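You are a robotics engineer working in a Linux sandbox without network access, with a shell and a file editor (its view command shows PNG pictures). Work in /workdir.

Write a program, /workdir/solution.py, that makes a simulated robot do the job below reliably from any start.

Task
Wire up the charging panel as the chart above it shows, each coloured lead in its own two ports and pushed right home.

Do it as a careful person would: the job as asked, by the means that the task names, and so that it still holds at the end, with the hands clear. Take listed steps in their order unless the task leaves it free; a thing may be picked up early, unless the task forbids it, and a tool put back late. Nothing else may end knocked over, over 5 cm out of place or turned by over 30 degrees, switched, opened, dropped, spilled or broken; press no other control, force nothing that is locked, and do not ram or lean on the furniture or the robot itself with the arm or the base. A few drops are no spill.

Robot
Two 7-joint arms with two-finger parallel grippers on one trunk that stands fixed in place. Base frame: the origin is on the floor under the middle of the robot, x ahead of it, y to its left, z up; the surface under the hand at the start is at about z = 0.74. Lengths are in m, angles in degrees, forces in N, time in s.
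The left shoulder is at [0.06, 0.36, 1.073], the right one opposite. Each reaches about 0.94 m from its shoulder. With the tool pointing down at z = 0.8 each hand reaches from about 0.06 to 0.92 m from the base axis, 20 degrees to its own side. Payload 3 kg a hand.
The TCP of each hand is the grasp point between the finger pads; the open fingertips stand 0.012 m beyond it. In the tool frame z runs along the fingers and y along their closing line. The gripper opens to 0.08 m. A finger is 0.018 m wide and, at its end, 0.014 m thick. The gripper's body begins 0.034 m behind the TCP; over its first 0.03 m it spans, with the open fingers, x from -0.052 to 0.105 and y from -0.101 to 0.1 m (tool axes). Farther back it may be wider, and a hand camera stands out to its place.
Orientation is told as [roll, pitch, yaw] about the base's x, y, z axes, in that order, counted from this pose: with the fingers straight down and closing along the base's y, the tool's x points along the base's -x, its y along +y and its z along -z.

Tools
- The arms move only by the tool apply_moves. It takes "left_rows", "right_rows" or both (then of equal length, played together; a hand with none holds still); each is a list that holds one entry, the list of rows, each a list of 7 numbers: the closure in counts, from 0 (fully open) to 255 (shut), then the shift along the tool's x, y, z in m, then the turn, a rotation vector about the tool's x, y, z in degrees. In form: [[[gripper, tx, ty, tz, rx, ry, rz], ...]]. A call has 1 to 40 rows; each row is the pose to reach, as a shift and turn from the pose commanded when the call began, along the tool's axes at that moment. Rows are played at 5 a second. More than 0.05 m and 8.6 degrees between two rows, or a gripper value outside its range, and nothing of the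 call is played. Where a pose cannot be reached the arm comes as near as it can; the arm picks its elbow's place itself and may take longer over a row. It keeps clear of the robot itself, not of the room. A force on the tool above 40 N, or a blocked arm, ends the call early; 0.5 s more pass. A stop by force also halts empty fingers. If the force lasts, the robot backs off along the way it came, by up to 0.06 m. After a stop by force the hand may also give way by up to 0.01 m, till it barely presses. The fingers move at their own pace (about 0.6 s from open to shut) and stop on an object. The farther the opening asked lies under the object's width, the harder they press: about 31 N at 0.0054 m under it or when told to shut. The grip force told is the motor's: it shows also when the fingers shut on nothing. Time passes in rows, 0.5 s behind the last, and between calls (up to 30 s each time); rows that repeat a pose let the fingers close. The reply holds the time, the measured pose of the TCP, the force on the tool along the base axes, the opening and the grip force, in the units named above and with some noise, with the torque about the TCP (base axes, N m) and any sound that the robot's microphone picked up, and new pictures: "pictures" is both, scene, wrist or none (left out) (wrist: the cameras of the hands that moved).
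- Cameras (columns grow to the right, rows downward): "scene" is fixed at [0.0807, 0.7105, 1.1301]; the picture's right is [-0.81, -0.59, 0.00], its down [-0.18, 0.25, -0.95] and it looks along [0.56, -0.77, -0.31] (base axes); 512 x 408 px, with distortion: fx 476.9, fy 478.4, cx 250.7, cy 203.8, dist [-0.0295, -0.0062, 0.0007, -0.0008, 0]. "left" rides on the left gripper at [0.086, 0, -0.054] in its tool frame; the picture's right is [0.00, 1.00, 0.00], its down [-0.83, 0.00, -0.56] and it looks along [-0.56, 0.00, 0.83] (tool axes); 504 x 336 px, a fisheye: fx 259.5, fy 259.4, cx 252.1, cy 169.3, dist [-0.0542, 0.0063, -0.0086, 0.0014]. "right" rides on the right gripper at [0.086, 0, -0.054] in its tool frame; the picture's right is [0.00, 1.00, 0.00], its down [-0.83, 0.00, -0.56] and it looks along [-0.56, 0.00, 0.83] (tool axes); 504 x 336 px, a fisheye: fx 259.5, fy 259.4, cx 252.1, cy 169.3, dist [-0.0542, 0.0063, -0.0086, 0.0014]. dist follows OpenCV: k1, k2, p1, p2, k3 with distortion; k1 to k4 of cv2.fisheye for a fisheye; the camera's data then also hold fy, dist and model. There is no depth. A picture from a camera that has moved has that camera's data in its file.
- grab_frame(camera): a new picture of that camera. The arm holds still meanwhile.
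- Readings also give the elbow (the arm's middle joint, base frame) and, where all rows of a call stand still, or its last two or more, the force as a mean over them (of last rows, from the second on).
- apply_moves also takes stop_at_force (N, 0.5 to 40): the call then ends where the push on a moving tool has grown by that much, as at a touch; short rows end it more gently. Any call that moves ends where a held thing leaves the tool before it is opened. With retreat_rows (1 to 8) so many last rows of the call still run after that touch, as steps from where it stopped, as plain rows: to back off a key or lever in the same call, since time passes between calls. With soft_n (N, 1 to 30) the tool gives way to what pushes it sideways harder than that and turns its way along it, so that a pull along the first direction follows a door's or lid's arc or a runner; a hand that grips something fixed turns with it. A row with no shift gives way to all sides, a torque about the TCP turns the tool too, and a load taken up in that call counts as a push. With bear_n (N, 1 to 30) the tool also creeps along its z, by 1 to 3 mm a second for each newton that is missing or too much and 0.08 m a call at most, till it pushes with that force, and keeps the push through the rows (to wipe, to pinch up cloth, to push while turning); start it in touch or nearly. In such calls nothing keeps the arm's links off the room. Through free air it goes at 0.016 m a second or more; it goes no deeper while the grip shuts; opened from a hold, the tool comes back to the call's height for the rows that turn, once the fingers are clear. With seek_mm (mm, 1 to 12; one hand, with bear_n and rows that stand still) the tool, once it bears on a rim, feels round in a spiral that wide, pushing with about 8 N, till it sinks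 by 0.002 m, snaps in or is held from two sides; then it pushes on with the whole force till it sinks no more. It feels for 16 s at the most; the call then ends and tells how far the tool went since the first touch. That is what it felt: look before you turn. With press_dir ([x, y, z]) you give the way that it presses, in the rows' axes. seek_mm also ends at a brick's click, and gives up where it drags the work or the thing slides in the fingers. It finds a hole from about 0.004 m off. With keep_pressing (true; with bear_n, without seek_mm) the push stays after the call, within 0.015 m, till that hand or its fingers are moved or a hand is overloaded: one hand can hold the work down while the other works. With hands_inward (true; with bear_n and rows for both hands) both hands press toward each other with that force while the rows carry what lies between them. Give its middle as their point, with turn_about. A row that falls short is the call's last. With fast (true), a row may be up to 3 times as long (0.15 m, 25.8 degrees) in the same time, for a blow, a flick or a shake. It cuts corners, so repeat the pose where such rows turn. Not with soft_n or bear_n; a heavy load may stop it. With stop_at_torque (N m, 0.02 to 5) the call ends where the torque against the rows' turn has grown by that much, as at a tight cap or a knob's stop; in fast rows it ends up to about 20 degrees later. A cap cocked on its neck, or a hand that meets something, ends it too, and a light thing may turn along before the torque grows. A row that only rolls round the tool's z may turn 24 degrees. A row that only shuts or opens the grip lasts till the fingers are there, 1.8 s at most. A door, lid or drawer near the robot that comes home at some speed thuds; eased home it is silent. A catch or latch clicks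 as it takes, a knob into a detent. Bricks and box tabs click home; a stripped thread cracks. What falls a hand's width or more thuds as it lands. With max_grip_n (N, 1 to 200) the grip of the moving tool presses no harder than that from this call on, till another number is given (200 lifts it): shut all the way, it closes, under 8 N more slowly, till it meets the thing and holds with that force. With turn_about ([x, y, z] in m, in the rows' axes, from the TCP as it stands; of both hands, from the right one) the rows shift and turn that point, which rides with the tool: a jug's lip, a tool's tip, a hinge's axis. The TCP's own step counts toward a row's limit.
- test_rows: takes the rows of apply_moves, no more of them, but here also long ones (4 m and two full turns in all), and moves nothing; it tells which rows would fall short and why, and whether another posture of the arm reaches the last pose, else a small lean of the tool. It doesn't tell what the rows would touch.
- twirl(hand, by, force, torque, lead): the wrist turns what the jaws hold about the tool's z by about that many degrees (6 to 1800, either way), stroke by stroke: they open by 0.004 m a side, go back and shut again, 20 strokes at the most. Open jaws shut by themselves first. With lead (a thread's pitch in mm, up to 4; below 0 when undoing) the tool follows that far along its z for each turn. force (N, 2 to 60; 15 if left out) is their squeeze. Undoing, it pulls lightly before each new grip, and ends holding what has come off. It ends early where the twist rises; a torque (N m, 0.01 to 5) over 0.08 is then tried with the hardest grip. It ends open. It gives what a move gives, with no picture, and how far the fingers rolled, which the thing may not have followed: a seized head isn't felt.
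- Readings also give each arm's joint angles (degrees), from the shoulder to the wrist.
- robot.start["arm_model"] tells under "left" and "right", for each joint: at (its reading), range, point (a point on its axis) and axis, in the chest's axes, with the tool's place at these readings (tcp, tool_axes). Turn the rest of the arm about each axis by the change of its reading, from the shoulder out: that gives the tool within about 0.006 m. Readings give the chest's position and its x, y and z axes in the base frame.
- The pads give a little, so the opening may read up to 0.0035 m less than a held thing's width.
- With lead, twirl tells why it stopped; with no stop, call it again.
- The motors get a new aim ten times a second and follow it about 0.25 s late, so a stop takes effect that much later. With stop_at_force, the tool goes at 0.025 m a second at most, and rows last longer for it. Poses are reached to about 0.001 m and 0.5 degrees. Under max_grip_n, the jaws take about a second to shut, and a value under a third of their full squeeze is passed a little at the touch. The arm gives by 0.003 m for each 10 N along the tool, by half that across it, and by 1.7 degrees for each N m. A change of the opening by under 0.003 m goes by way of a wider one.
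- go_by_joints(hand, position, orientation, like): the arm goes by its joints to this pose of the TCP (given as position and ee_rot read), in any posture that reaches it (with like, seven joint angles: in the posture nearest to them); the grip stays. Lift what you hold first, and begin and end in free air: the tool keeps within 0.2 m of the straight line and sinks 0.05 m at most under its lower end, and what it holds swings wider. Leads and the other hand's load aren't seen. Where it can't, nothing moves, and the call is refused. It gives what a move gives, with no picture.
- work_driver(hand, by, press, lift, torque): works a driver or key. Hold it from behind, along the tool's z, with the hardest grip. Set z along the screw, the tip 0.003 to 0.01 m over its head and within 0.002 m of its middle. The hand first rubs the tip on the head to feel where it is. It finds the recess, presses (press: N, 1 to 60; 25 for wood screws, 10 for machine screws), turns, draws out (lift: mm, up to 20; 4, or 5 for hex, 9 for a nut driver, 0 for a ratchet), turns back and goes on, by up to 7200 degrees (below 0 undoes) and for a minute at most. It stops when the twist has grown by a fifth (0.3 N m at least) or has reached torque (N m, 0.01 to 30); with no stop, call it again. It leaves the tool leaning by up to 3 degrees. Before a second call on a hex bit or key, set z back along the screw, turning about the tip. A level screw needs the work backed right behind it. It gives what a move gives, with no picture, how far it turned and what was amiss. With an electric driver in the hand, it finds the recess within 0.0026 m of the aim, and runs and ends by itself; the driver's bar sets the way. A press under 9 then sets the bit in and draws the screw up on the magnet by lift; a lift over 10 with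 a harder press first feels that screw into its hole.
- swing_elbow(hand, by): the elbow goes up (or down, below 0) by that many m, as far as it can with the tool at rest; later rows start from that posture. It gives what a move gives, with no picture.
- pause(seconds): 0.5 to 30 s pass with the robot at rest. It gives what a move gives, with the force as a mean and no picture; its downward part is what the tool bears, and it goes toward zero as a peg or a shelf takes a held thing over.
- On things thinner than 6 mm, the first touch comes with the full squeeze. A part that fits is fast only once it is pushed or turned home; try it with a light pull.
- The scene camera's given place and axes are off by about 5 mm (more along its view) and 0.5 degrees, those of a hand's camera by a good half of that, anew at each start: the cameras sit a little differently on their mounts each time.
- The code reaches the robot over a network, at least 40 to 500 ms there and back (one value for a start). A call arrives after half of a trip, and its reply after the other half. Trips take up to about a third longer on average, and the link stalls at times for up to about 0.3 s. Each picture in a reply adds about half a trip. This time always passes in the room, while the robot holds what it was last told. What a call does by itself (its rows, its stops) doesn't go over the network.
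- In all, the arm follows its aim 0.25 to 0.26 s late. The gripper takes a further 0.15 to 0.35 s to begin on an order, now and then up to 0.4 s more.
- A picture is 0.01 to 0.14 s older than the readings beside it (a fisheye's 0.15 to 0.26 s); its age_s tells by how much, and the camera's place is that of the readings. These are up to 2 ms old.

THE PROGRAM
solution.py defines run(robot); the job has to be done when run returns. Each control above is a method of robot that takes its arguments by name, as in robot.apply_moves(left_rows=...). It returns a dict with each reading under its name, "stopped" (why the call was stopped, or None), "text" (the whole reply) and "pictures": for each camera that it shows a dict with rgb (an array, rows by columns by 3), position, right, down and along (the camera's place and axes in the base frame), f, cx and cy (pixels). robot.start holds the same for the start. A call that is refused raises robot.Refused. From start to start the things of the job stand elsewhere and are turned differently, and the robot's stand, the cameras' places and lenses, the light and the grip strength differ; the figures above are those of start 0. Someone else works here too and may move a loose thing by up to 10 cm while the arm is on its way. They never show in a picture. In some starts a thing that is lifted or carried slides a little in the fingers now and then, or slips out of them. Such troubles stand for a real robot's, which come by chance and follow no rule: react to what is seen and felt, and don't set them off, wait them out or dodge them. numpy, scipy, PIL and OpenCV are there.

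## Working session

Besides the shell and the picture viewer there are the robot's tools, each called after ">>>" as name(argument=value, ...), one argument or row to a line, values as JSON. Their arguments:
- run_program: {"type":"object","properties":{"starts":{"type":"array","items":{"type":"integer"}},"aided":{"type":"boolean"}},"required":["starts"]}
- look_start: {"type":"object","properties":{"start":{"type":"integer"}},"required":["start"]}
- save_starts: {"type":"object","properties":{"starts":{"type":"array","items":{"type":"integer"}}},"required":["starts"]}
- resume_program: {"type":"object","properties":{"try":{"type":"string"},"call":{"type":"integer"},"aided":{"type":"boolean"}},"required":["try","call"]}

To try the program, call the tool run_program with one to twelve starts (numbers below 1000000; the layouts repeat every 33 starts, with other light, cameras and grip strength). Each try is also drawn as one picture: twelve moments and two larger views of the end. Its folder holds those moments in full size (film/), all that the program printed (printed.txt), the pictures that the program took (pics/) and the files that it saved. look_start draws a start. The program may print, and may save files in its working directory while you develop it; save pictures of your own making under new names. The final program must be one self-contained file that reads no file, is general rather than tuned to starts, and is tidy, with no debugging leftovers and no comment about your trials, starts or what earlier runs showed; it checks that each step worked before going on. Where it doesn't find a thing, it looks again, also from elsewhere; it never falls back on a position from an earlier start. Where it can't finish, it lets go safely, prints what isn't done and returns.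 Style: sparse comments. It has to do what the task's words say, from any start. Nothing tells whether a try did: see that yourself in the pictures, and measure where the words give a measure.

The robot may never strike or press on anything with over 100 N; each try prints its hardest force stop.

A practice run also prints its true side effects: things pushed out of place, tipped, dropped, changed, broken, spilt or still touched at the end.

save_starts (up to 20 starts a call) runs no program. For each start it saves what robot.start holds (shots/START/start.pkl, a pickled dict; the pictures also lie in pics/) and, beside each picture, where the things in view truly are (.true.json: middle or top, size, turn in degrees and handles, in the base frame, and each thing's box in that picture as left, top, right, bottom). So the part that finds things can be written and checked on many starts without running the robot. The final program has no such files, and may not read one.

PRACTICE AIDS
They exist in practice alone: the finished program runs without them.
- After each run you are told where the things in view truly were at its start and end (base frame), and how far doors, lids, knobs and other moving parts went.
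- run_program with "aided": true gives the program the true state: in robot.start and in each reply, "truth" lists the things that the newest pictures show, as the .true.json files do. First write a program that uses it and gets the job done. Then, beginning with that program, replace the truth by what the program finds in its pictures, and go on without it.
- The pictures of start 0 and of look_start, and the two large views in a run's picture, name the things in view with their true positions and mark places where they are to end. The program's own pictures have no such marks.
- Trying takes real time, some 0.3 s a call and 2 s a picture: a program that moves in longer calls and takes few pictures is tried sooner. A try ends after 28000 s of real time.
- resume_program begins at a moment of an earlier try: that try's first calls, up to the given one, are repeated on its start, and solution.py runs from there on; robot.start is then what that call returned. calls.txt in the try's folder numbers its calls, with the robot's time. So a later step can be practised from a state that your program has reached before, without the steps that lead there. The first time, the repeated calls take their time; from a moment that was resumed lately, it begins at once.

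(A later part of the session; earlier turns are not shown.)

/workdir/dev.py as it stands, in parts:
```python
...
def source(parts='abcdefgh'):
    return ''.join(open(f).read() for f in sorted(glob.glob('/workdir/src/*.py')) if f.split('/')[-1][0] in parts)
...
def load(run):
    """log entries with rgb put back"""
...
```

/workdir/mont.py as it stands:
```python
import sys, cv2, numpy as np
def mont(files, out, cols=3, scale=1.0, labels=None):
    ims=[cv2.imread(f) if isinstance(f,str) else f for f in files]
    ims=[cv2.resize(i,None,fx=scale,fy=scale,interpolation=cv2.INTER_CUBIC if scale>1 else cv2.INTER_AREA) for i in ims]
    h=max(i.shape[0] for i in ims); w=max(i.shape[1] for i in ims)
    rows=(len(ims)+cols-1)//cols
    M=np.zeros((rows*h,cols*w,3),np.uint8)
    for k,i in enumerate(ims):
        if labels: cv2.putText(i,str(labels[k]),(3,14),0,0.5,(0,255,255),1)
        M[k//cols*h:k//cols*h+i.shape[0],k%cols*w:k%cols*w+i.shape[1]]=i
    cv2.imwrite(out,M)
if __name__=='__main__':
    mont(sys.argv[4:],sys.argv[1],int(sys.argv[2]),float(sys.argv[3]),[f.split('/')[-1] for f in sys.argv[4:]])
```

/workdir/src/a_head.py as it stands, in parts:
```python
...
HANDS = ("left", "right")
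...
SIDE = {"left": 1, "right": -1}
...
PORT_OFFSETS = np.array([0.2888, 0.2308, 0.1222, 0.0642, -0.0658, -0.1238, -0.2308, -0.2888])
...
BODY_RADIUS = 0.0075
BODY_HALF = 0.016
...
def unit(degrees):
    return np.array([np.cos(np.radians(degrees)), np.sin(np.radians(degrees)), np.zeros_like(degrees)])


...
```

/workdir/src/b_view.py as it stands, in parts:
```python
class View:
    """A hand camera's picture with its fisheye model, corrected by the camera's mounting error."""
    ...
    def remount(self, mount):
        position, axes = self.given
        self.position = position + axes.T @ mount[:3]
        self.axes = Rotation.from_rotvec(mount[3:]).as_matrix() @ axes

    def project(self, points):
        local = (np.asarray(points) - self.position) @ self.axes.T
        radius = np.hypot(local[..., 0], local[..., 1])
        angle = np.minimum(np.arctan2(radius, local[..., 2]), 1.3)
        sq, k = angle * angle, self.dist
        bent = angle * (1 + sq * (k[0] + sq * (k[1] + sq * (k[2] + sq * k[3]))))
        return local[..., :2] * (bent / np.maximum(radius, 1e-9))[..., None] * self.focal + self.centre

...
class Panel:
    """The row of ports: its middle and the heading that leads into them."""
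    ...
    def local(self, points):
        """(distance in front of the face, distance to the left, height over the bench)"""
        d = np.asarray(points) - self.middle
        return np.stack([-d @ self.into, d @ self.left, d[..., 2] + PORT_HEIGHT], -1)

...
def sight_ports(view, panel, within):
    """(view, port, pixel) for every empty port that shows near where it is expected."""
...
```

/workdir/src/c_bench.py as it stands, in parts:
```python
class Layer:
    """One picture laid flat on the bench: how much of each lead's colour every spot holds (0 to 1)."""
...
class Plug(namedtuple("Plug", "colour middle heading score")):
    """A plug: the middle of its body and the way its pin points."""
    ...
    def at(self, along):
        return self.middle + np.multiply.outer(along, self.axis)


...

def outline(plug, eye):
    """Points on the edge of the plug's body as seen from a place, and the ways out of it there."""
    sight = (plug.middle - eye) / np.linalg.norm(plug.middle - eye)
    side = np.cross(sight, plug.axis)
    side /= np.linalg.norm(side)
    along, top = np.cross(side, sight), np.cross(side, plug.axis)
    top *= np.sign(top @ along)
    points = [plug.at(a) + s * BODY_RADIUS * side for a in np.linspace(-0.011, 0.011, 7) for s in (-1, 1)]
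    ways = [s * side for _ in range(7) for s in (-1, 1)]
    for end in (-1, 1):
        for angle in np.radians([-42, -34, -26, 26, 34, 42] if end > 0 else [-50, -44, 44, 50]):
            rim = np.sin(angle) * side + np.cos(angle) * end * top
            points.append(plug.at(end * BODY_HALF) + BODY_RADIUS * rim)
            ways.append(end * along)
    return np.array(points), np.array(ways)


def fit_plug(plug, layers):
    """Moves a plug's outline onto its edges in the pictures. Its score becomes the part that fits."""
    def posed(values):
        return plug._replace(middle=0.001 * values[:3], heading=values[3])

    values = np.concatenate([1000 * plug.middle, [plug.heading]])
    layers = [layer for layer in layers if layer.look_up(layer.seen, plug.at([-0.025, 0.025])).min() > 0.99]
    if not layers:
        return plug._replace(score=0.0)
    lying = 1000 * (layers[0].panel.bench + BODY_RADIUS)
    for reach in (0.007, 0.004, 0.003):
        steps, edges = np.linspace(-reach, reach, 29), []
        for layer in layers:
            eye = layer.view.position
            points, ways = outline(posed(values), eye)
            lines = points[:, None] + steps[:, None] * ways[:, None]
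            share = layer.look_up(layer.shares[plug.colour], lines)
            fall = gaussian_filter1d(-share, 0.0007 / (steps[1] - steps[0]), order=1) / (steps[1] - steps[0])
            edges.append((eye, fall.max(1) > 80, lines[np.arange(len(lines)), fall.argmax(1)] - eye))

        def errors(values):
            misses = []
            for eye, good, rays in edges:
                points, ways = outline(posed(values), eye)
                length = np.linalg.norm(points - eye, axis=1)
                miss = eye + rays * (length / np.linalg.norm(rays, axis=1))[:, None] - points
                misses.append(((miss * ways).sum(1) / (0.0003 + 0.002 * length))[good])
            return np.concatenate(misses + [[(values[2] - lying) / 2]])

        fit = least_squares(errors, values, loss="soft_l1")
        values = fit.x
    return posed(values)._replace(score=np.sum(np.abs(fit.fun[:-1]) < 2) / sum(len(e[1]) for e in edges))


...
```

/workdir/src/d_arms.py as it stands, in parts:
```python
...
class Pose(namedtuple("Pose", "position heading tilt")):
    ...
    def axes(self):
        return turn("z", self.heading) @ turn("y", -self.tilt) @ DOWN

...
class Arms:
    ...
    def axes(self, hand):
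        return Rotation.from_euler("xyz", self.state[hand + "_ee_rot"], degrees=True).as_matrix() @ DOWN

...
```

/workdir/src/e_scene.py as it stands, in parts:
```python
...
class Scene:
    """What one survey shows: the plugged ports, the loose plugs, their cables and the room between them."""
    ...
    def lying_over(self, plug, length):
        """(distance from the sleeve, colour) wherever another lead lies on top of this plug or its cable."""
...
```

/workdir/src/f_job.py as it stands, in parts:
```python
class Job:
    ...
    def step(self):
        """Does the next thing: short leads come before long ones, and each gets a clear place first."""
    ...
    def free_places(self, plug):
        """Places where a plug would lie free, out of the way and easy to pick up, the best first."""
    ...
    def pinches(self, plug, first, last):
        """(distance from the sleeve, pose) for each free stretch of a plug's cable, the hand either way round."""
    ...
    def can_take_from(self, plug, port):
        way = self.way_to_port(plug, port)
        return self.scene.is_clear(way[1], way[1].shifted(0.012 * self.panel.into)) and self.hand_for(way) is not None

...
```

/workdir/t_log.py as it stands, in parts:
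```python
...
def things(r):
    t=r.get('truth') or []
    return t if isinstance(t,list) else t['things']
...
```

>>> run_program(
  starts=[10,3,5],
  aided=true,
)

```text
start 10: the program ran to its end; ended at 521 s after 220 calls; force stops 0; side effects: none; picture: runs/009_start10/film.png
truly, at the start (base frame, m): red patch lead middle [0.541, -0.018, 0.743]; red banana plug middle [0.615, 0.065, 0.747], turned 117.0 degrees; red banana plug middle [0.651, -0.007, 0.747], turned 117.0 degrees; yellow patch lead middle [0.53, 0.237, 0.743]; yellow banana plug middle [0.647, 0.354, 0.747], turned 107.0 degrees; yellow banana plug middle [0.693, 0.205, 0.747], turned 107.0 degrees; blue patch lead middle [0.588, 0.083, 0.743]; blue banana plug middle [0.694, 0.122, 0.747], turned 85.0 degrees; blue banana plug middle [0.687, 0.043, 0.747], turned 85.0 degrees; black patch lead middle [0.46, -0.266, 0.743]; black banana plug middle [0.571, -0.143, 0.747], turned 110.0 degrees; black banana plug middle [0.623, -0.29, 0.747], turned 110.0 degrees; wet cell middle [0.55, -0.452, 0.792], turned -94.0 degrees; wet cell middle [0.655, -0.452, 0.792], turned -88.0 degrees; wet cell middle [0.76, -0.452, 0.792], turned 94.0 degrees; wet cell middle [0.55, -0.537, 0.792], turned -87.0 degrees
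truly, at the end (base frame, m): red patch lead middle [0.642, 0.2, 0.773]; red banana plug middle [0.743, 0.254, 0.786], turned 90.0 degrees; red banana plug middle [0.743, 0.145, 0.786], turned 90.0 degrees; yellow patch lead middle [0.629, 0.135, 0.76]; yellow banana plug middle [0.743, 0.312, 0.786], turned 90.0 degrees; yellow banana plug middle [0.743, -0.043, 0.786], turned 90.0 degrees; blue patch lead middle [0.642, -0.163, 0.777]; blue banana plug middle [0.743, -0.101, 0.786], turned 90.0 degrees; blue banana plug middle [0.743, -0.208, 0.786], turned 90.0 degrees; black patch lead middle [0.629, -0.09, 0.759]; black banana plug middle [0.742, 0.087, 0.786], turned 90.0 degrees; black banana plug middle [0.743, -0.266, 0.786], turned 90.0 degrees; wet cell middle [0.55, -0.537, 0.792], turned -87.0 degrees; wet cell middle [0.55, -0.452, 0.792], turned -94.0 degrees; bulb middle [0.51, 0.6, 0.773], turned 90.0 degrees; swivel hook middle [0.505, 0.495, 0.767], turned -90.0 degrees
All four leads are in their ports and pushed home.

start 3: the program ran to its end; ended at 698 s after 300 calls; force stops 0; side effects: none; picture: runs/009_start3/film.png
truly, at the start (base frame, m): red patch lead middle [0.618, -0.177, 0.743]; red banana plug middle [0.672, -0.081, 0.747], turned 130.0 degrees; red banana plug middle [0.723, -0.143, 0.747], turned 130.0 degrees; yellow patch lead middle [0.577, 0.259, 0.743]; yellow banana plug middle [0.74, 0.287, 0.747], turned 71.0 degrees; yellow banana plug middle [0.69, 0.139, 0.747], turned 71.0 degrees; blue patch lead middle [0.616, 0.057, 0.743]; blue banana plug middle [0.725, 0.077, 0.747], turned 79.0 degrees; blue banana plug middle [0.71, -0.002, 0.747], turned 79.0 degrees; black patch lead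 middle [0.539, -0.33, 0.743]; black banana plug middle [0.659, -0.216, 0.747], turned 105.0 degrees; black banana plug middle [0.7, -0.366, 0.747], turned 105.0 degrees; wire guard middle [0.66, 0.44, 0.783], turned 90.0 degrees; swivel hook middle [0.555, 0.445, 0.767], turned -90.0 degrees; wet cell middle [0.6, -0.502, 0.792], turned -94.0 degrees
truly, at the end (base frame, m): red patch lead middle [0.691, 0.151, 0.774]; red banana plug middle [0.793, 0.204, 0.786], turned 90.0 degrees; red banana plug middle [0.792, 0.095, 0.786], turned 90.0 degrees; yellow patch lead middle [0.68, 0.085, 0.759]; yellow banana plug middle [0.793, 0.262, 0.786], turned 90.0 degrees; yellow banana plug middle [0.793, -0.093, 0.786], turned 90.0 degrees; blue patch lead middle [0.691, -0.206, 0.778]; blue banana plug middle [0.792, -0.151, 0.786], turned 90.0 degrees; blue banana plug middle [0.793, -0.258, 0.786], turned 90.0 degrees; black patch lead middle [0.679, -0.14, 0.76]; black banana plug middle [0.793, 0.037, 0.786], turned 90.0 degrees; black banana plug middle [0.793, -0.316, 0.786], turned 90.0 degrees; bulb middle [0.56, 0.55, 0.773], turned 90.0 degrees; wet cell middle [0.6, -0.502, 0.792], turned -94.0 degrees; wet cell middle [0.6, -0.587, 0.792], turned -87.0 degrees; swivel hook middle [0.555, 0.445, 0.767], turned -90.0 degrees
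All four leads are in their ports and pushed home.

start 5: the program ran to its end; ended at 537 s after 245 calls; force stops 0; side effects: none; picture: runs/009_start5/film.png
truly, at the start (base frame, m): red patch lead middle [0.567, 0.001, 0.743]; red banana plug middle [0.669, 0.044, 0.747], turned 92.0 degrees; red banana plug middle [0.672, -0.036, 0.747], turned 92.0 degrees; yellow patch lead middle [0.551, 0.325, 0.743]; yellow banana plug middle [0.712, 0.366, 0.747], turned 76.0 degrees; yellow banana plug middle [0.674, 0.215, 0.747], turned 76.0 degrees; blue patch lead middle [0.592, 0.133, 0.743]; blue banana plug middle [0.696, 0.171, 0.747], turned 88.0 degrees; blue banana plug middle [0.694, 0.091, 0.747], turned 88.0 degrees; black patch lead middle [0.522, -0.141, 0.743]; black banana plug middle [0.676, -0.08, 0.747], turned 83.0 degrees; black banana plug middle [0.658, -0.235, 0.747], turned 83.0 degrees; wet cell middle [0.6, -0.402, 0.792], turned -94.0 degrees; wet cell middle [0.705, -0.402, 0.792], turned -88.0 degrees; wet cell middle [0.6, -0.487, 0.792], turned -87.0 degrees; wet cell middle [0.705, -0.487, 0.792], turned 86.0 degrees
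truly, at the end (base frame, m): red patch lead middle [0.691, 0.25, 0.778]; red banana plug middle [0.793, 0.304, 0.786], turned 90.0 degrees; red banana plug middle [0.793, 0.195, 0.786], turned 90.0 degrees; yellow patch lead middle [0.679, 0.184, 0.76]; yellow banana plug middle [0.793, 0.362, 0.786], turned 90.0 degrees; yellow banana plug middle [0.792, 0.007, 0.786], turned 90.0 degrees; blue patch lead middle [0.692, -0.105, 0.773]; blue banana plug middle [0.792, -0.051, 0.786], turned 89.0 degrees; blue banana plug middle [0.793, -0.158, 0.786], turned 90.0 degrees; black patch lead middle [0.679, -0.04, 0.759]; black banana plug middle [0.793, 0.137, 0.786], turned 90.0 degrees; black banana plug middle [0.793, -0.216, 0.786], turned 90.0 degrees; wet cell middle [0.6, -0.487, 0.792], turned -87.0 degrees; wet cell middle [0.6, -0.402, 0.792], turned -94.0 degrees; swivel hook middle [0.555, 0.545, 0.767], turned -90.0 degrees; bulb middle [0.56, 0.65, 0.773], turned 90.0 degrees
All four leads are in their ports and pushed home.
```

```bash
cd /workdir && python3 t_log.py '009_*' && python3 t_show.py 5 2.5 009_start3
```

```text
009_start10 521s All four leads are in their ports and pushed home. 
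 #0 c10 t25 cable yellow l [0.11 0.17]->[0.31 0.03] h0.07
 #1 c26 t60 cable red l [ 0.26 -0.06]->[0.25 0.2 ] h0.21
 #2 c42 t100 plug red left 1 fit0.94(4.2 1.0 -4.5 -0) [no -2.4] [snap -5.6]
 #3 c61 t154 plug red left 2 fit0.98(2.9 0.9 -3.5 -0) [no -0.3] [snap -2.5]
 #4 c81 t208 cable black r [ 0.23 -0.18]->[ 0.23 -0.08] h0.07
 #5 c97 t239 cable blue r [0.22 0.06]->[ 0.25 -0.18] h0.21
 #6 c113 t277 plug blue right 6 fit0.94(4.9 0.6 -4.4 -0) <row 5 (right hand): it sank and bears agai> [snap -3.3]
 #7 c131 t324 plug blue right 5 fit0.88(5.8 2.3 -5.3 -0) <row 5 (right hand): it sank and bears agai> [snap -4.9]
 #8 c149 t364 plug black right 7 fit0.96(3.3 0.7 -4.5 0) <row 5 (right hand): it sank and bears agai> [snap -4.2]
 #9 c167 t399 plug black left 3 fit0.92(3.7 0.7 -4.1 -1) <row 5 (left hand): it sank and bears again> [snap -3.4]
 #10 c185 t440 plug yellow left 0 fit0.88(4.7 0.8 -3.9 1) <row 5 (left hand): it sank and bears again> [snap -5.2]
 #11 c203 t478 plug yellow right 4 fit0.90(3.7 -0.2 -4.5 -1) <row 5 (right hand): it sank and bears agai> [snap -3.8]
009_start3 698s All four leads are in their ports and pushed home. 
 #0 c10 t26 cable yellow l [0.16 0.18]->[0.25 0.01] h0.07
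 #1 c27 t61 cable red l [ 0.23 -0.18]->[0.25 0.2 ] h0.21
 #2 c43 t106 plug red left 1 fit0.94(4.2 -0.1 -3.4 0) <row 5 (left hand): it sank and bears again> [snap -3.2]
 #3 c61 t146 plug red left 2 fit0.96(2.7 0.5 -2.8 -0) <row 5 (left hand): it sank and bears again> [snap -1.2]
 #4 c79 t188 cable black r [ 0.19 -0.2 ]->[ 0.3  -0.22] h0.02
 #5 c96 t222 cable black r [ 0.3  -0.22]->[ 0.27 -0.09] h0.07
 #6 c112 t256 cable blue r [0.24 0.1 ]->[ 0.25 -0.18] h0.22
 #7 c128 t298 plug blue right 6 fit0.96(3.8 1.0 -3.9 0) <row 5 (right hand): it sank and bears agai> [no 0.3] [snap -3.2]
 #8 c147 t348 plug blue right 5 fit0.90(5.2 0.9 -4.6 0) <row 5 (right hand): it sank and bears agai> [snap -3.6]
 #9 c166 t390 cable black r [ 0.27 -0.09]->[ 0.25 -0.12] h0.07
 #10 c182 t424 plug yellow left 0 fit0.92(4.0 0.8 -3.6 1) <row 5 (left hand): it sank and bears again> [snap -3.7]
 #11 c200 t466 plug yellow right 4 fit0.88(3.0 0.5 -3.9 -0) <row 5 (right hand): it sank and bears agai> [snap -1.9]
 #12 c218 t510 cable black r [ 0.26 -0.32]->[ 0.37 -0.29] h0.02
 #13 c234 t542 cable black r [ 0.26 -0.31]->[ 0.37 -0.29] h0.02
 #14 c250 t575 plug black right 7 fit0.90(2.3 1.4 -3.2 -0) !! the black plug is not square between the fingers
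 #15 c264 t604 plug black right 7 fit0.94(3.0 0.8 -4.1 -0) <row 5 (right hand): it sank and bears agai> [no 1.0] [snap -2.9]
 #16 c283 t656 plug black right 3 fit0.98(3.5 0.7 -4.0 -2) <row 5 (right hand): it sank and bears agai> [snap -2.9]
009_start5 537s All four leads are in their ports and pushed home. 
 #0 c10 t25 cable yellow l [0.17 0.15]->[0.33 0.04] h0.07
 #1 c26 t58 cable red l [ 0.29 -0.07]->[0.25 0.2 ] h0.21
 #2 c42 t97 plug red left 1 fit1.00(3.6 0.3 -4.0 0) <row 5 (left hand): it sank and bears again> [snap -3.5]
 #3 c60 t135 plug red left 2 fit0.98(2.2 -0.3 -3.1 -1) <row 5 (left hand): it sank and bears again> [snap -3.1]
 #4 c78 t172 plug black right 7 fit0.92(3.0 1.1 -3.3 1) <row 5 (right hand): it sank and bears agai> [snap -3.3]
 #5 c97 t212 cable black r [ 0.17 -0.15]->[ 0.15 -0.08] h0.07
 #6 c114 t242 cable black l [ 0.15 -0.08]->[ 0.15 -0.04] h0.07
 #7 c130 t274 cable blue l [0.26 0.06]->[ 0.25 -0.18] h0.21
 #8 c146 t312 plug blue right 6 fit0.90(5.1 1.1 -5.3 -1) <row 5 (right hand): it sank and bears agai> [snap -5.6]
 #9 c164 t350 plug blue right 5 fit0.90(5.2 1.6 -4.5 0) !! the blue plug is not where it was
 #10 c174 t370 plug blue right 5 fit0.90(3.7 1.7 -3.9 1) <row 5 (right hand): it sank and bears agai> [snap -4.7]
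 #11 c192 t406 plug black left 3 fit0.96(2.5 0.1 -3.1 -0) <row 5 (left hand): it sank and bears again> [snap -2.5]
 #12 c210 t445 plug yellow left 0 fit0.88(3.3 0.9 -3.6 1) <row 5 (left hand): it sank and bears again> [snap -4.4]
 #13 c228 t485 plug yellow left 4 fit0.90(4.7 -0.3 -4.3 -0) <row 5 (left hand): it sank and bears again> [snap -4.0]
```

View /workdir/v/m.png

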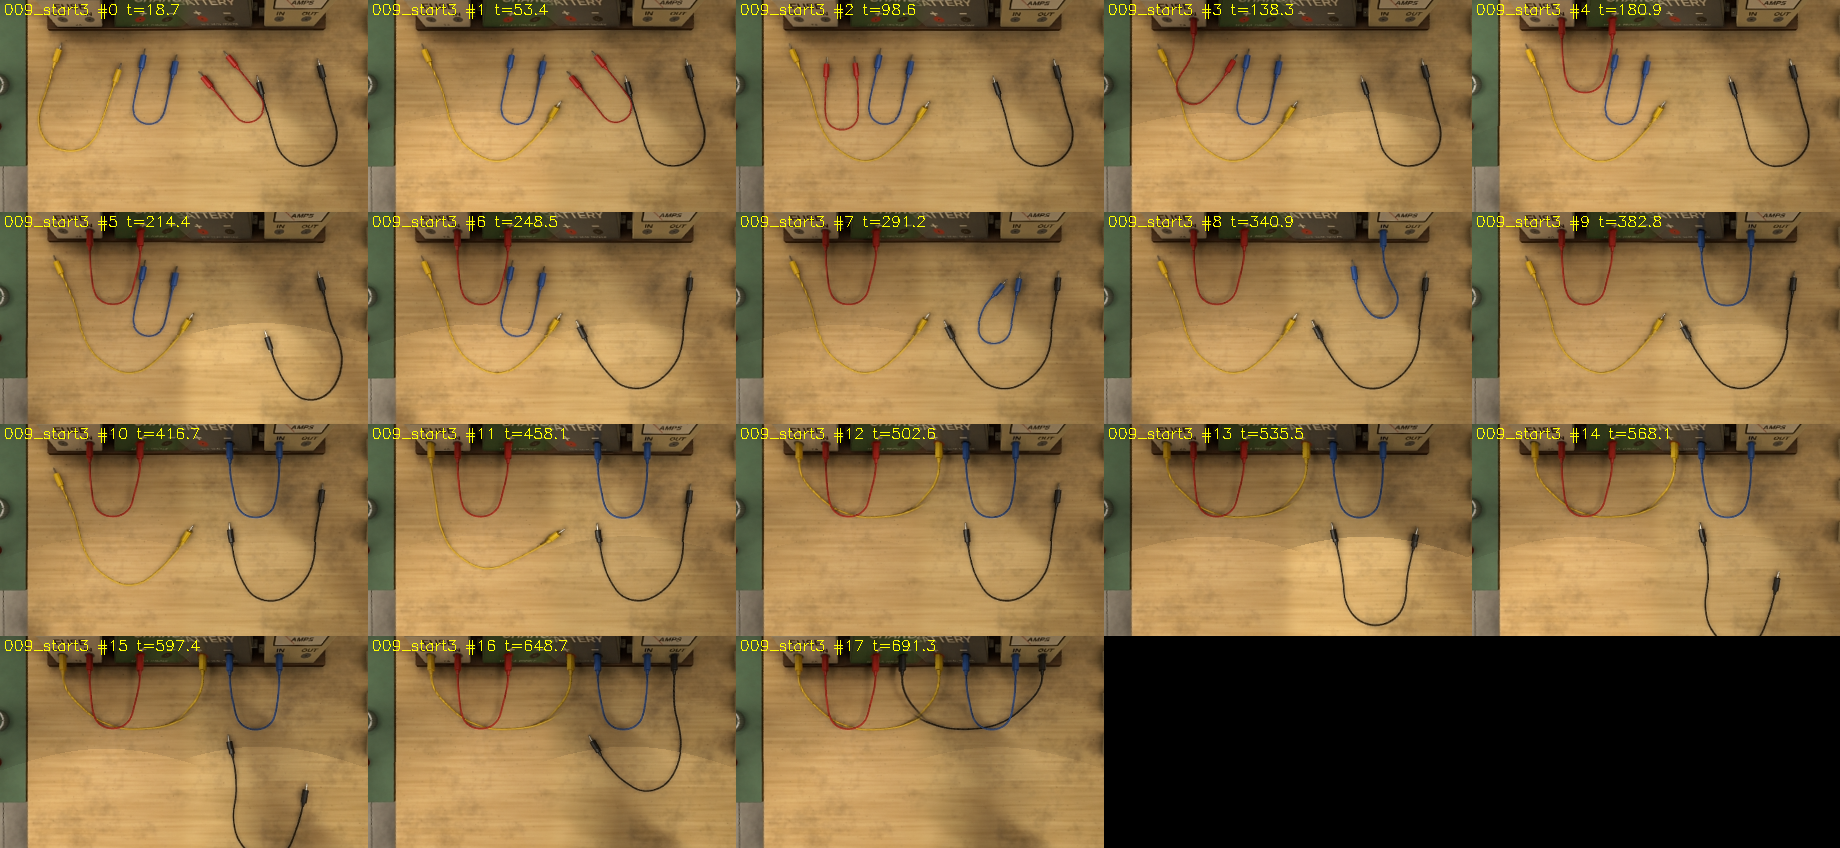

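```bash
cd /workdir && cat > t_fit.py <<'E'
from dev import *
exec(source('abc'))
from t_log import things
def cases(runs):
    for r in runs:
        L=load(r); cal=[e[1] for e in L if e[0]=='note' and e[1][0]=='cal'][-1]; P=Panel(*cal[1]); M=cal[2]
        for i,e in enumerate(L):
            if e[0]=='note' and e[1][0]=='fit':
                X=[x[2] for x in L[i-2:i]]; V=[View(p,c,M[c]) for x in X for c,p in x['pictures'].items()]
                p=Plug(*e[1][1]); T=[x for x in things(X[-1]) if x['name']==p.colour+' banana plug']
                if not T: continue
                tt=min(T,key=lambda t:np.linalg.norm(t['centre']-p.at(0.009))); hd=p.heading+(tt['yaw']-p.heading)%180-90
                yield P,V,p,Plug(p.colour,np.array([*tt['centre'][:2],0.7477])-0.009*unit(hd),hd,1)
if __name__=='__main__':
    ims=[]
    for k,(P,V,p,t) in enumerate(cases(['009_start10'])):
        if k not in (0,2,4,6): continue
        for v in V:
            c=v.project(t.middle); im=cv2.getRectSubPix(v.rgb.astype(np.uint8),(90,130),tuple(map(float,c)))[...,::-1]; im=cv2.resize(im,None,fx=3,fy=3,interpolation=cv2.INTER_CUBIC)
            pts,w=outline(t,v.position)
            for q in v.project(pts): cv2.circle(im,tuple(np.round((q-c+[45,65])*3).astype(int).tolist()),1,(0,255,0),-1)
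            ims.append(im)
    mont(ims,'v/m.png',8,0.85)
E
python3 t_fit.py; python3 - <<'E'
from dev import *
for r in ('009_start3','009_start5','009_start10'):
    L=pickle.load(open(f'runs/{r}/log.pkl','rb')); s=''
    for i,e in enumerate(L):
        if e[0]=='apply_moves' and e[1].get('stop_at_force')==3:
            h='left' if 'left_rows' in e[1] else 'right'; n=L[i+1][2]
            s+=' %.1f%s/%.1f'%(1e3*(e[2][h+'_position'][2]-0.74),'' if e[2]['stopped'] else '?',1e3*n[h+'_width'])
    print(r,[e[1][1] for e in L if e[0]=='note' and e[1][0]=='cal'][0][2].round(4),s)
E
```

```text
009_start3 0.7844  12.5/2.6 12.4/2.8 15.2/13.7 15.0/13.8 12.4/2.5 12.3/2.7 12.3/2.5 15.0/13.3 15.0/13.8 12.3/2.6 15.0/13.5 15.1/13.3 12.4/2.7 12.2/2.6 35.1?/0.0 15.1/13.5 14.9/14.0
009_start5 0.7847  12.6/2.8 12.4/2.2 15.1/13.6 15.1/13.8 14.9/13.7 12.3/2.7 12.6/2.2 12.6/2.8 15.2/14.0 15.1/13.7 15.1/13.7 15.0/13.6 15.1/13.6
009_start10 0.7839  12.3/2.4 12.4/2.4 15.1/13.4 15.1/13.8 12.5/2.8 12.3/2.7 15.0/14.1 15.3/13.8 15.0/13.9 15.2/14.0 15.1/13.8 15.1/13.4
```

View /workdir/v/m.png

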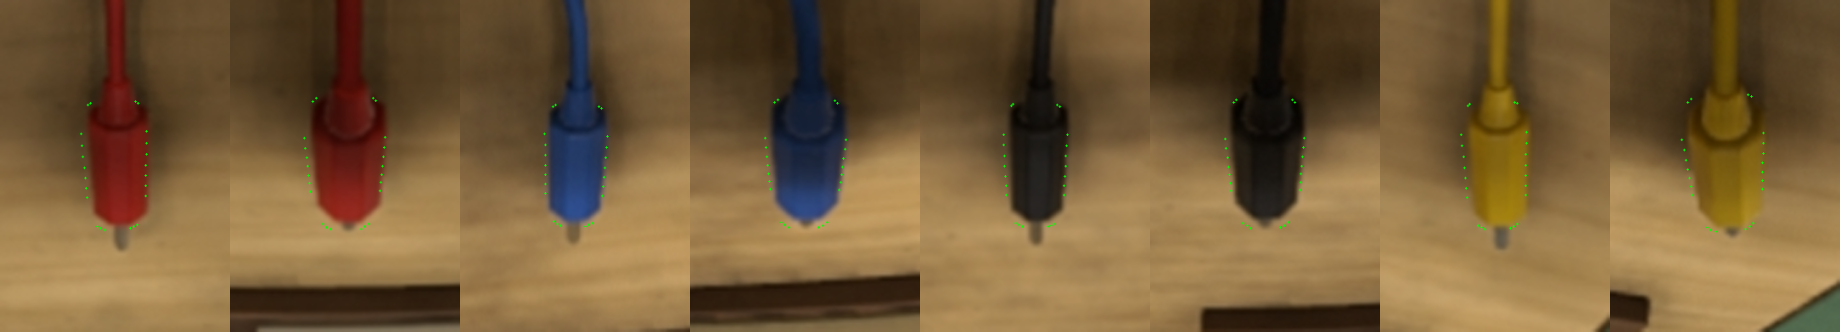

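```bash
cd /workdir && python3 - <<'E'
s=open('src/c_bench.py').read()
s=s.replace("def outline(plug, eye):","def outline(plug, radius, eye):")
s=s.replace("s * BODY_RADIUS * side for a","s * radius * side for a").replace("points.append(plug.at(end * BODY_HALF) + BODY_RADIUS * rim)","points.append(plug.at(end * BODY_HALF) + 0.007 * rim)")
s=s.replace("[-42, -34, -26, 26, 34, 42] if end > 0 else [-50, -44, 44, 50]","[-44, -36, -28, 28, 36, 44] if end > 0 else [-52, -46, 46, 52]")
s=s.replace("outline(posed(values), eye)","outline(posed(values), 0.001 * values[4], eye)").replace("[1000 * plug.middle, [plug.heading]]","[1000 * plug.middle, [plug.heading, 7.0]]")
s=s.replace("[[(values[2] - lying) / 2]]","[[(values[2] - lying) / ZS, (values[4] - 7.0) / 0.7]]").replace("fit.fun[:-1]","fit.fun[:-2]")
open('src/c_bench.py','w').write(s)
E
cat > t_fit2.py <<'E'
from dev import *
from t_fit import cases
exec(source('abc'))
C=[(P,[Layer(v,P) for v in V],Plug(*p),t) for P,V,p,t in cases(['009_start10','009_start3','009_start5'])]
for ZS in (5,1,0.3):
    R=[]
    for P,Ls,p,t in C:
        q=fit_plug(p,Ls); d=1e3*(q.middle-t.middle); R.append([d@t.axis,d@unit(t.heading+90),d[2],q.heading-t.heading,q.score])
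    print(ZS,np.mean(R,0),np.std(R,0),np.min(R,0)[4])
R=[[1e3*(p.middle-t.middle)@t.axis,1e3*(p.middle-t.middle)@unit(t.heading+90),1e3*(p.middle-t.middle)[2],p.heading-t.heading] for P,Ls,p,t in C]; print('survey',np.mean(R,0),np.std(R,0))
E
python3 t_fit2.py; python3 - <<'E'
from dev import *
L=[e for e in pickle.load(open('runs/009_start3/log.pkl','rb')) if e[0]!='note']
for e in L[251:258]+L[265:270]: print(e[2]['time_s'],e[2]['right_position'],e[2]['right_ee_rot'],e[2]['right_joint angles'],e[2]['right_elbow'][2],len(e[1]['right_rows'][0]),[l[:150] for l in e[2]['text'].split('\n') if not l.startswith(('left','right','time','chest'))][:3])
E
```

```text
5 [ 1.895  0.786 -2.204 -0.151  0.985] [0.819 0.589 0.505 0.531 0.034] 0.875
1 [ 1.799  0.787 -2.145 -0.141  0.985] [0.768 0.59  0.425 0.51  0.032] 0.8958333333333334
0.3 [ 1.547  0.793 -1.948 -0.172  0.982] [0.741 0.597 0.299 0.503 0.035] 0.875
survey [-0.244  0.409 -1.197 -0.051] [0.575 0.774 1.493 0.499]
577.0 [0.4605, -0.3244, 0.9376] [-0.4, -28.1, -10.6] [-25.4, -17.8, 32.6, 170.6, -9.9, -2.2, 28.8] 1.396 5 []
579.1 [0.4591, -0.3225, 0.858] [0.1, -28.3, -10.1] [-102.8, -16.6, 109.8, 168.9, -14.9, -22.3, 36.8] 1.3674 5 []
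580.8 [0.4596, -0.324, 0.8033] [-0.2, -27.6, -10.1] [-125.5, -28.9, 133.6, 164.8, -15.7, -32.4, 41.9] 1.32 4 []
582.4 [0.4625, -0.3236, 0.7914] [0.1, -27.3, -10.7] [-150.4, -25.2, 162.9, 163.7, 8.2, -32.9, 18.4] 1.3241 2 []
583.8 [0.4636, -0.3218, 0.7827] [-0.4, -27.0, -10.9] [-150.0, -27.1, 163.3, 162.6, 9.0, -33.0, 19.0] 1.3184 7 []
586.8 [0.4653, -0.3219, 0.7751] [-0.5, -26.3, -10.9] [-150.0, -28.6, 162.9, 161.6, 7.7, -32.6, 20.2] 1.314 33 []
588.4 [0.4654, -0.3221, 0.776] [0.3, -26.1, -11.6] [-148.5, -28.6, 160.4, 161.8, 4.3, -32.6, 23.5] 1.311 4 []
606.2 [0.4586, -0.3233, 0.9385] [0.2, -28.0, -11.7] [-49.9, -32.2, 75.7, 162.7, 78.4, 13.5, -34.1] 1.3547 5 []
608.0 [0.4604, -0.3238, 0.8586] [0.2, -27.9, -10.8] [-78.4, -35.6, 106.4, 154.3, 115.7, 15.1, -65.5] 1.3168 5 []
609.7 [0.4592, -0.3247, 0.8041] [0.1, -28.0, -10.9] [-85.5, -48.0, 116.6, 151.2, 129.1, 23.5, -70.3] 1.256 4 []
611.1 [0.4633, -0.324, 0.7748] [-0.3, -27.7, -11.2] [-88.6, -53.8, 121.4, 148.4, 133.0, 25.9, -69.7] 1.2255 2 []
612.7 [0.4637, -0.3233, 0.7598] [0.1, -28.0, -11.4] [-89.4, -56.8, 123.2, 147.4, 136.2, 27.8, -70.4] 1.207 4 []
```

```bash
cd /workdir && sed -i 's|(values\[2\] - lying) / ZS|(values[2] - lying) / 1.5|' src/c_bench.py && cat > t_plan.py <<'E'
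from dev import *
NOTES=[]
class Acted(Exception): pass
def note(*a):
    if a[0]=='act': raise Acted(a)
exec(source())
def job_at(run,k):
    L=load(run); cal=[e[1] for e in L if e[0]=='note' and e[1][0]=='cal'][-1]
    class R: start=L[0][2]; Refused=KeyError
    j=Job(R); j.panel=Panel(*cal[1]); j.mounts=cal[2]; j.chart={'red':(1,2),'blue':(5,6),'yellow':(0,4),'black':(3,7)}
    j.lengths={'red':0.29,'blue':0.29,'yellow':0.48,'black':0.48}
    i=[i for i,e in enumerate(L) if e[0]=='note' and e[1][0]=='survey'][k]; j.tried=L[i][1][1]
    V=[View(p,c,j.mounts[c]) for x in L[i+1:i+3] for c,p in x[2]['pictures'].items()]
    j.layers=[Layer(v,j.panel) for v in V]; j.scene=Scene(j.layers,j.chart,j.tried); j.home=set(j.scene.plugged)
    j.arms.reaches=lambda hand,way: all(np.hypot(*((p.position-0.29*p.axes[:,2])[:2]-[0.06,0.36*SIDE[hand]]))<0.76 for p in way)
    return j
def plan(j):
    try: j.step()
    except Acted as a: return a.args[0]
    except Trouble as t: return t
E
python3 - <<'E'
from t_plan import *
j=job_at('009_start3',13); P=j.panel
p=j.scene.loose['black'][1]; print(P.local(p.middle),p.heading,j.scene.lying_over(p,0.1),[(d,P.local(q.position)) for d,q in j.pinches(p,0.016,0.1)][:3])
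for q in list(j.free_places(p))[:5]: print(P.local(q.middle),q.heading,q.score,j.can_take_from(q,7))
print(plan(j))
# calibration with the height fixed
L=load('009_start3'); V=[View(p,c,np.zeros(6)) for e in L[1:5] for c,p in e[2]['pictures'].items()]
for v in V: v.remount(j.mounts[v.hand])
S=[x for v in V for x in sight_ports(v,P,0.004)]
print(P.middle,j.mounts)
for sc in (1,0.995,1.005):
  for fix in (0,1):
    def err(x):
        z=0.786 if fix else x[2]; ports=np.array([x[0],x[1],z])+sc*PORT_OFFSETS[:,None]*unit(x[3]+90)
        for v in V: v.remount(x[4:].reshape(2,6)[HANDS.index(v.hand)])
        return np.concatenate([(v.project(ports[i])-px)/0.3 for v,i,px in S]+[x[4:]/np.tile([0.003]*3+[0.005]*3,2)])
    f=least_squares(err,np.r_[P.middle,0,np.zeros(12)],x_scale=np.r_[[.003]*3,.5,[.003]*12]); print(sc,fix,'cost %.1f'%f.cost,f.x[:3]*1e3,f.x[4:]*1e3)
E
```

```text
[ 0.22  -0.316  0.007] -12.797108761581029 [(np.float64(-0.041999999999999996), 'blue')] [(0.016, array([ 0.261, -0.308,  0.012])), (0.016, array([ 0.261, -0.308,  0.012])), (0.024, array([ 0.269, -0.306,  0.012]))]
[ 0.23  -0.28   0.008] 30.01737182816905 2.1588331684891298 True
[ 0.11  -0.3    0.008] 15.01737182816905 2.261331386879812 True
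[ 0.13  -0.28   0.008] 30.01737182816905 2.3059159022157565 True
[ 0.19  -0.26   0.008] 30.01737182816905 2.322015535118903 True
[ 0.11  -0.3    0.008] 30.01737182816905 2.3277920580031815 False
('act', 'cable', 'black', 'right', [array([ 0.261, -0.308,  0.012]), array([ 0.261, -0.308,  0.022]), array([ 0.37 , -0.29 ,  0.022]), array([ 0.37 , -0.29 ,  0.018])])
[ 0.8   -0.027  0.784] {'left': array([ 0.005, -0.001,  0.003, -0.001, -0.002,  0.002]), 'right': array([ 0.001,  0.002,  0.001,  0.005, -0.003,  0.004])}
1 0 cost 18.9 [800.514 -27.161 784.738] [ 4.549 -0.523  3.238 -0.429 -2.107  1.943  0.665  1.94   1.182  4.465 -1.911  3.841]
1 1 cost 20.2 [ 800.591  -27.14  1905.458] [ 4.535  0.322  2.576  0.499 -2.225  1.682  0.698  2.807  0.539  5.352 -1.903  4.179]
0.995 0 cost 16.6 [799.751 -27.165 785.324] [ 3.5   -0.161  3.651 -0.902 -2.408  1.427  1.833  2.256  1.577  4.049 -1.096  4.385]
0.995 1 cost 17.0 [  799.793   -27.153 -2578.654] [ 3.492  0.292  3.297 -0.405 -2.472  1.287  1.851  2.721  1.232  4.523 -1.09   4.567]
1.005 0 cost 30.9 [801.281 -27.158 784.163] [ 5.599 -0.881  2.818  0.064 -1.809  2.45  -0.505  1.628  0.782  4.901 -2.722  3.306]
1.005 1 cost 33.7 [  801.393   -27.126 15357.794] [ 5.579  0.347  1.854  1.417 -1.98   2.071 -0.457  2.888 -0.155  6.194 -2.711  3.799]
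```

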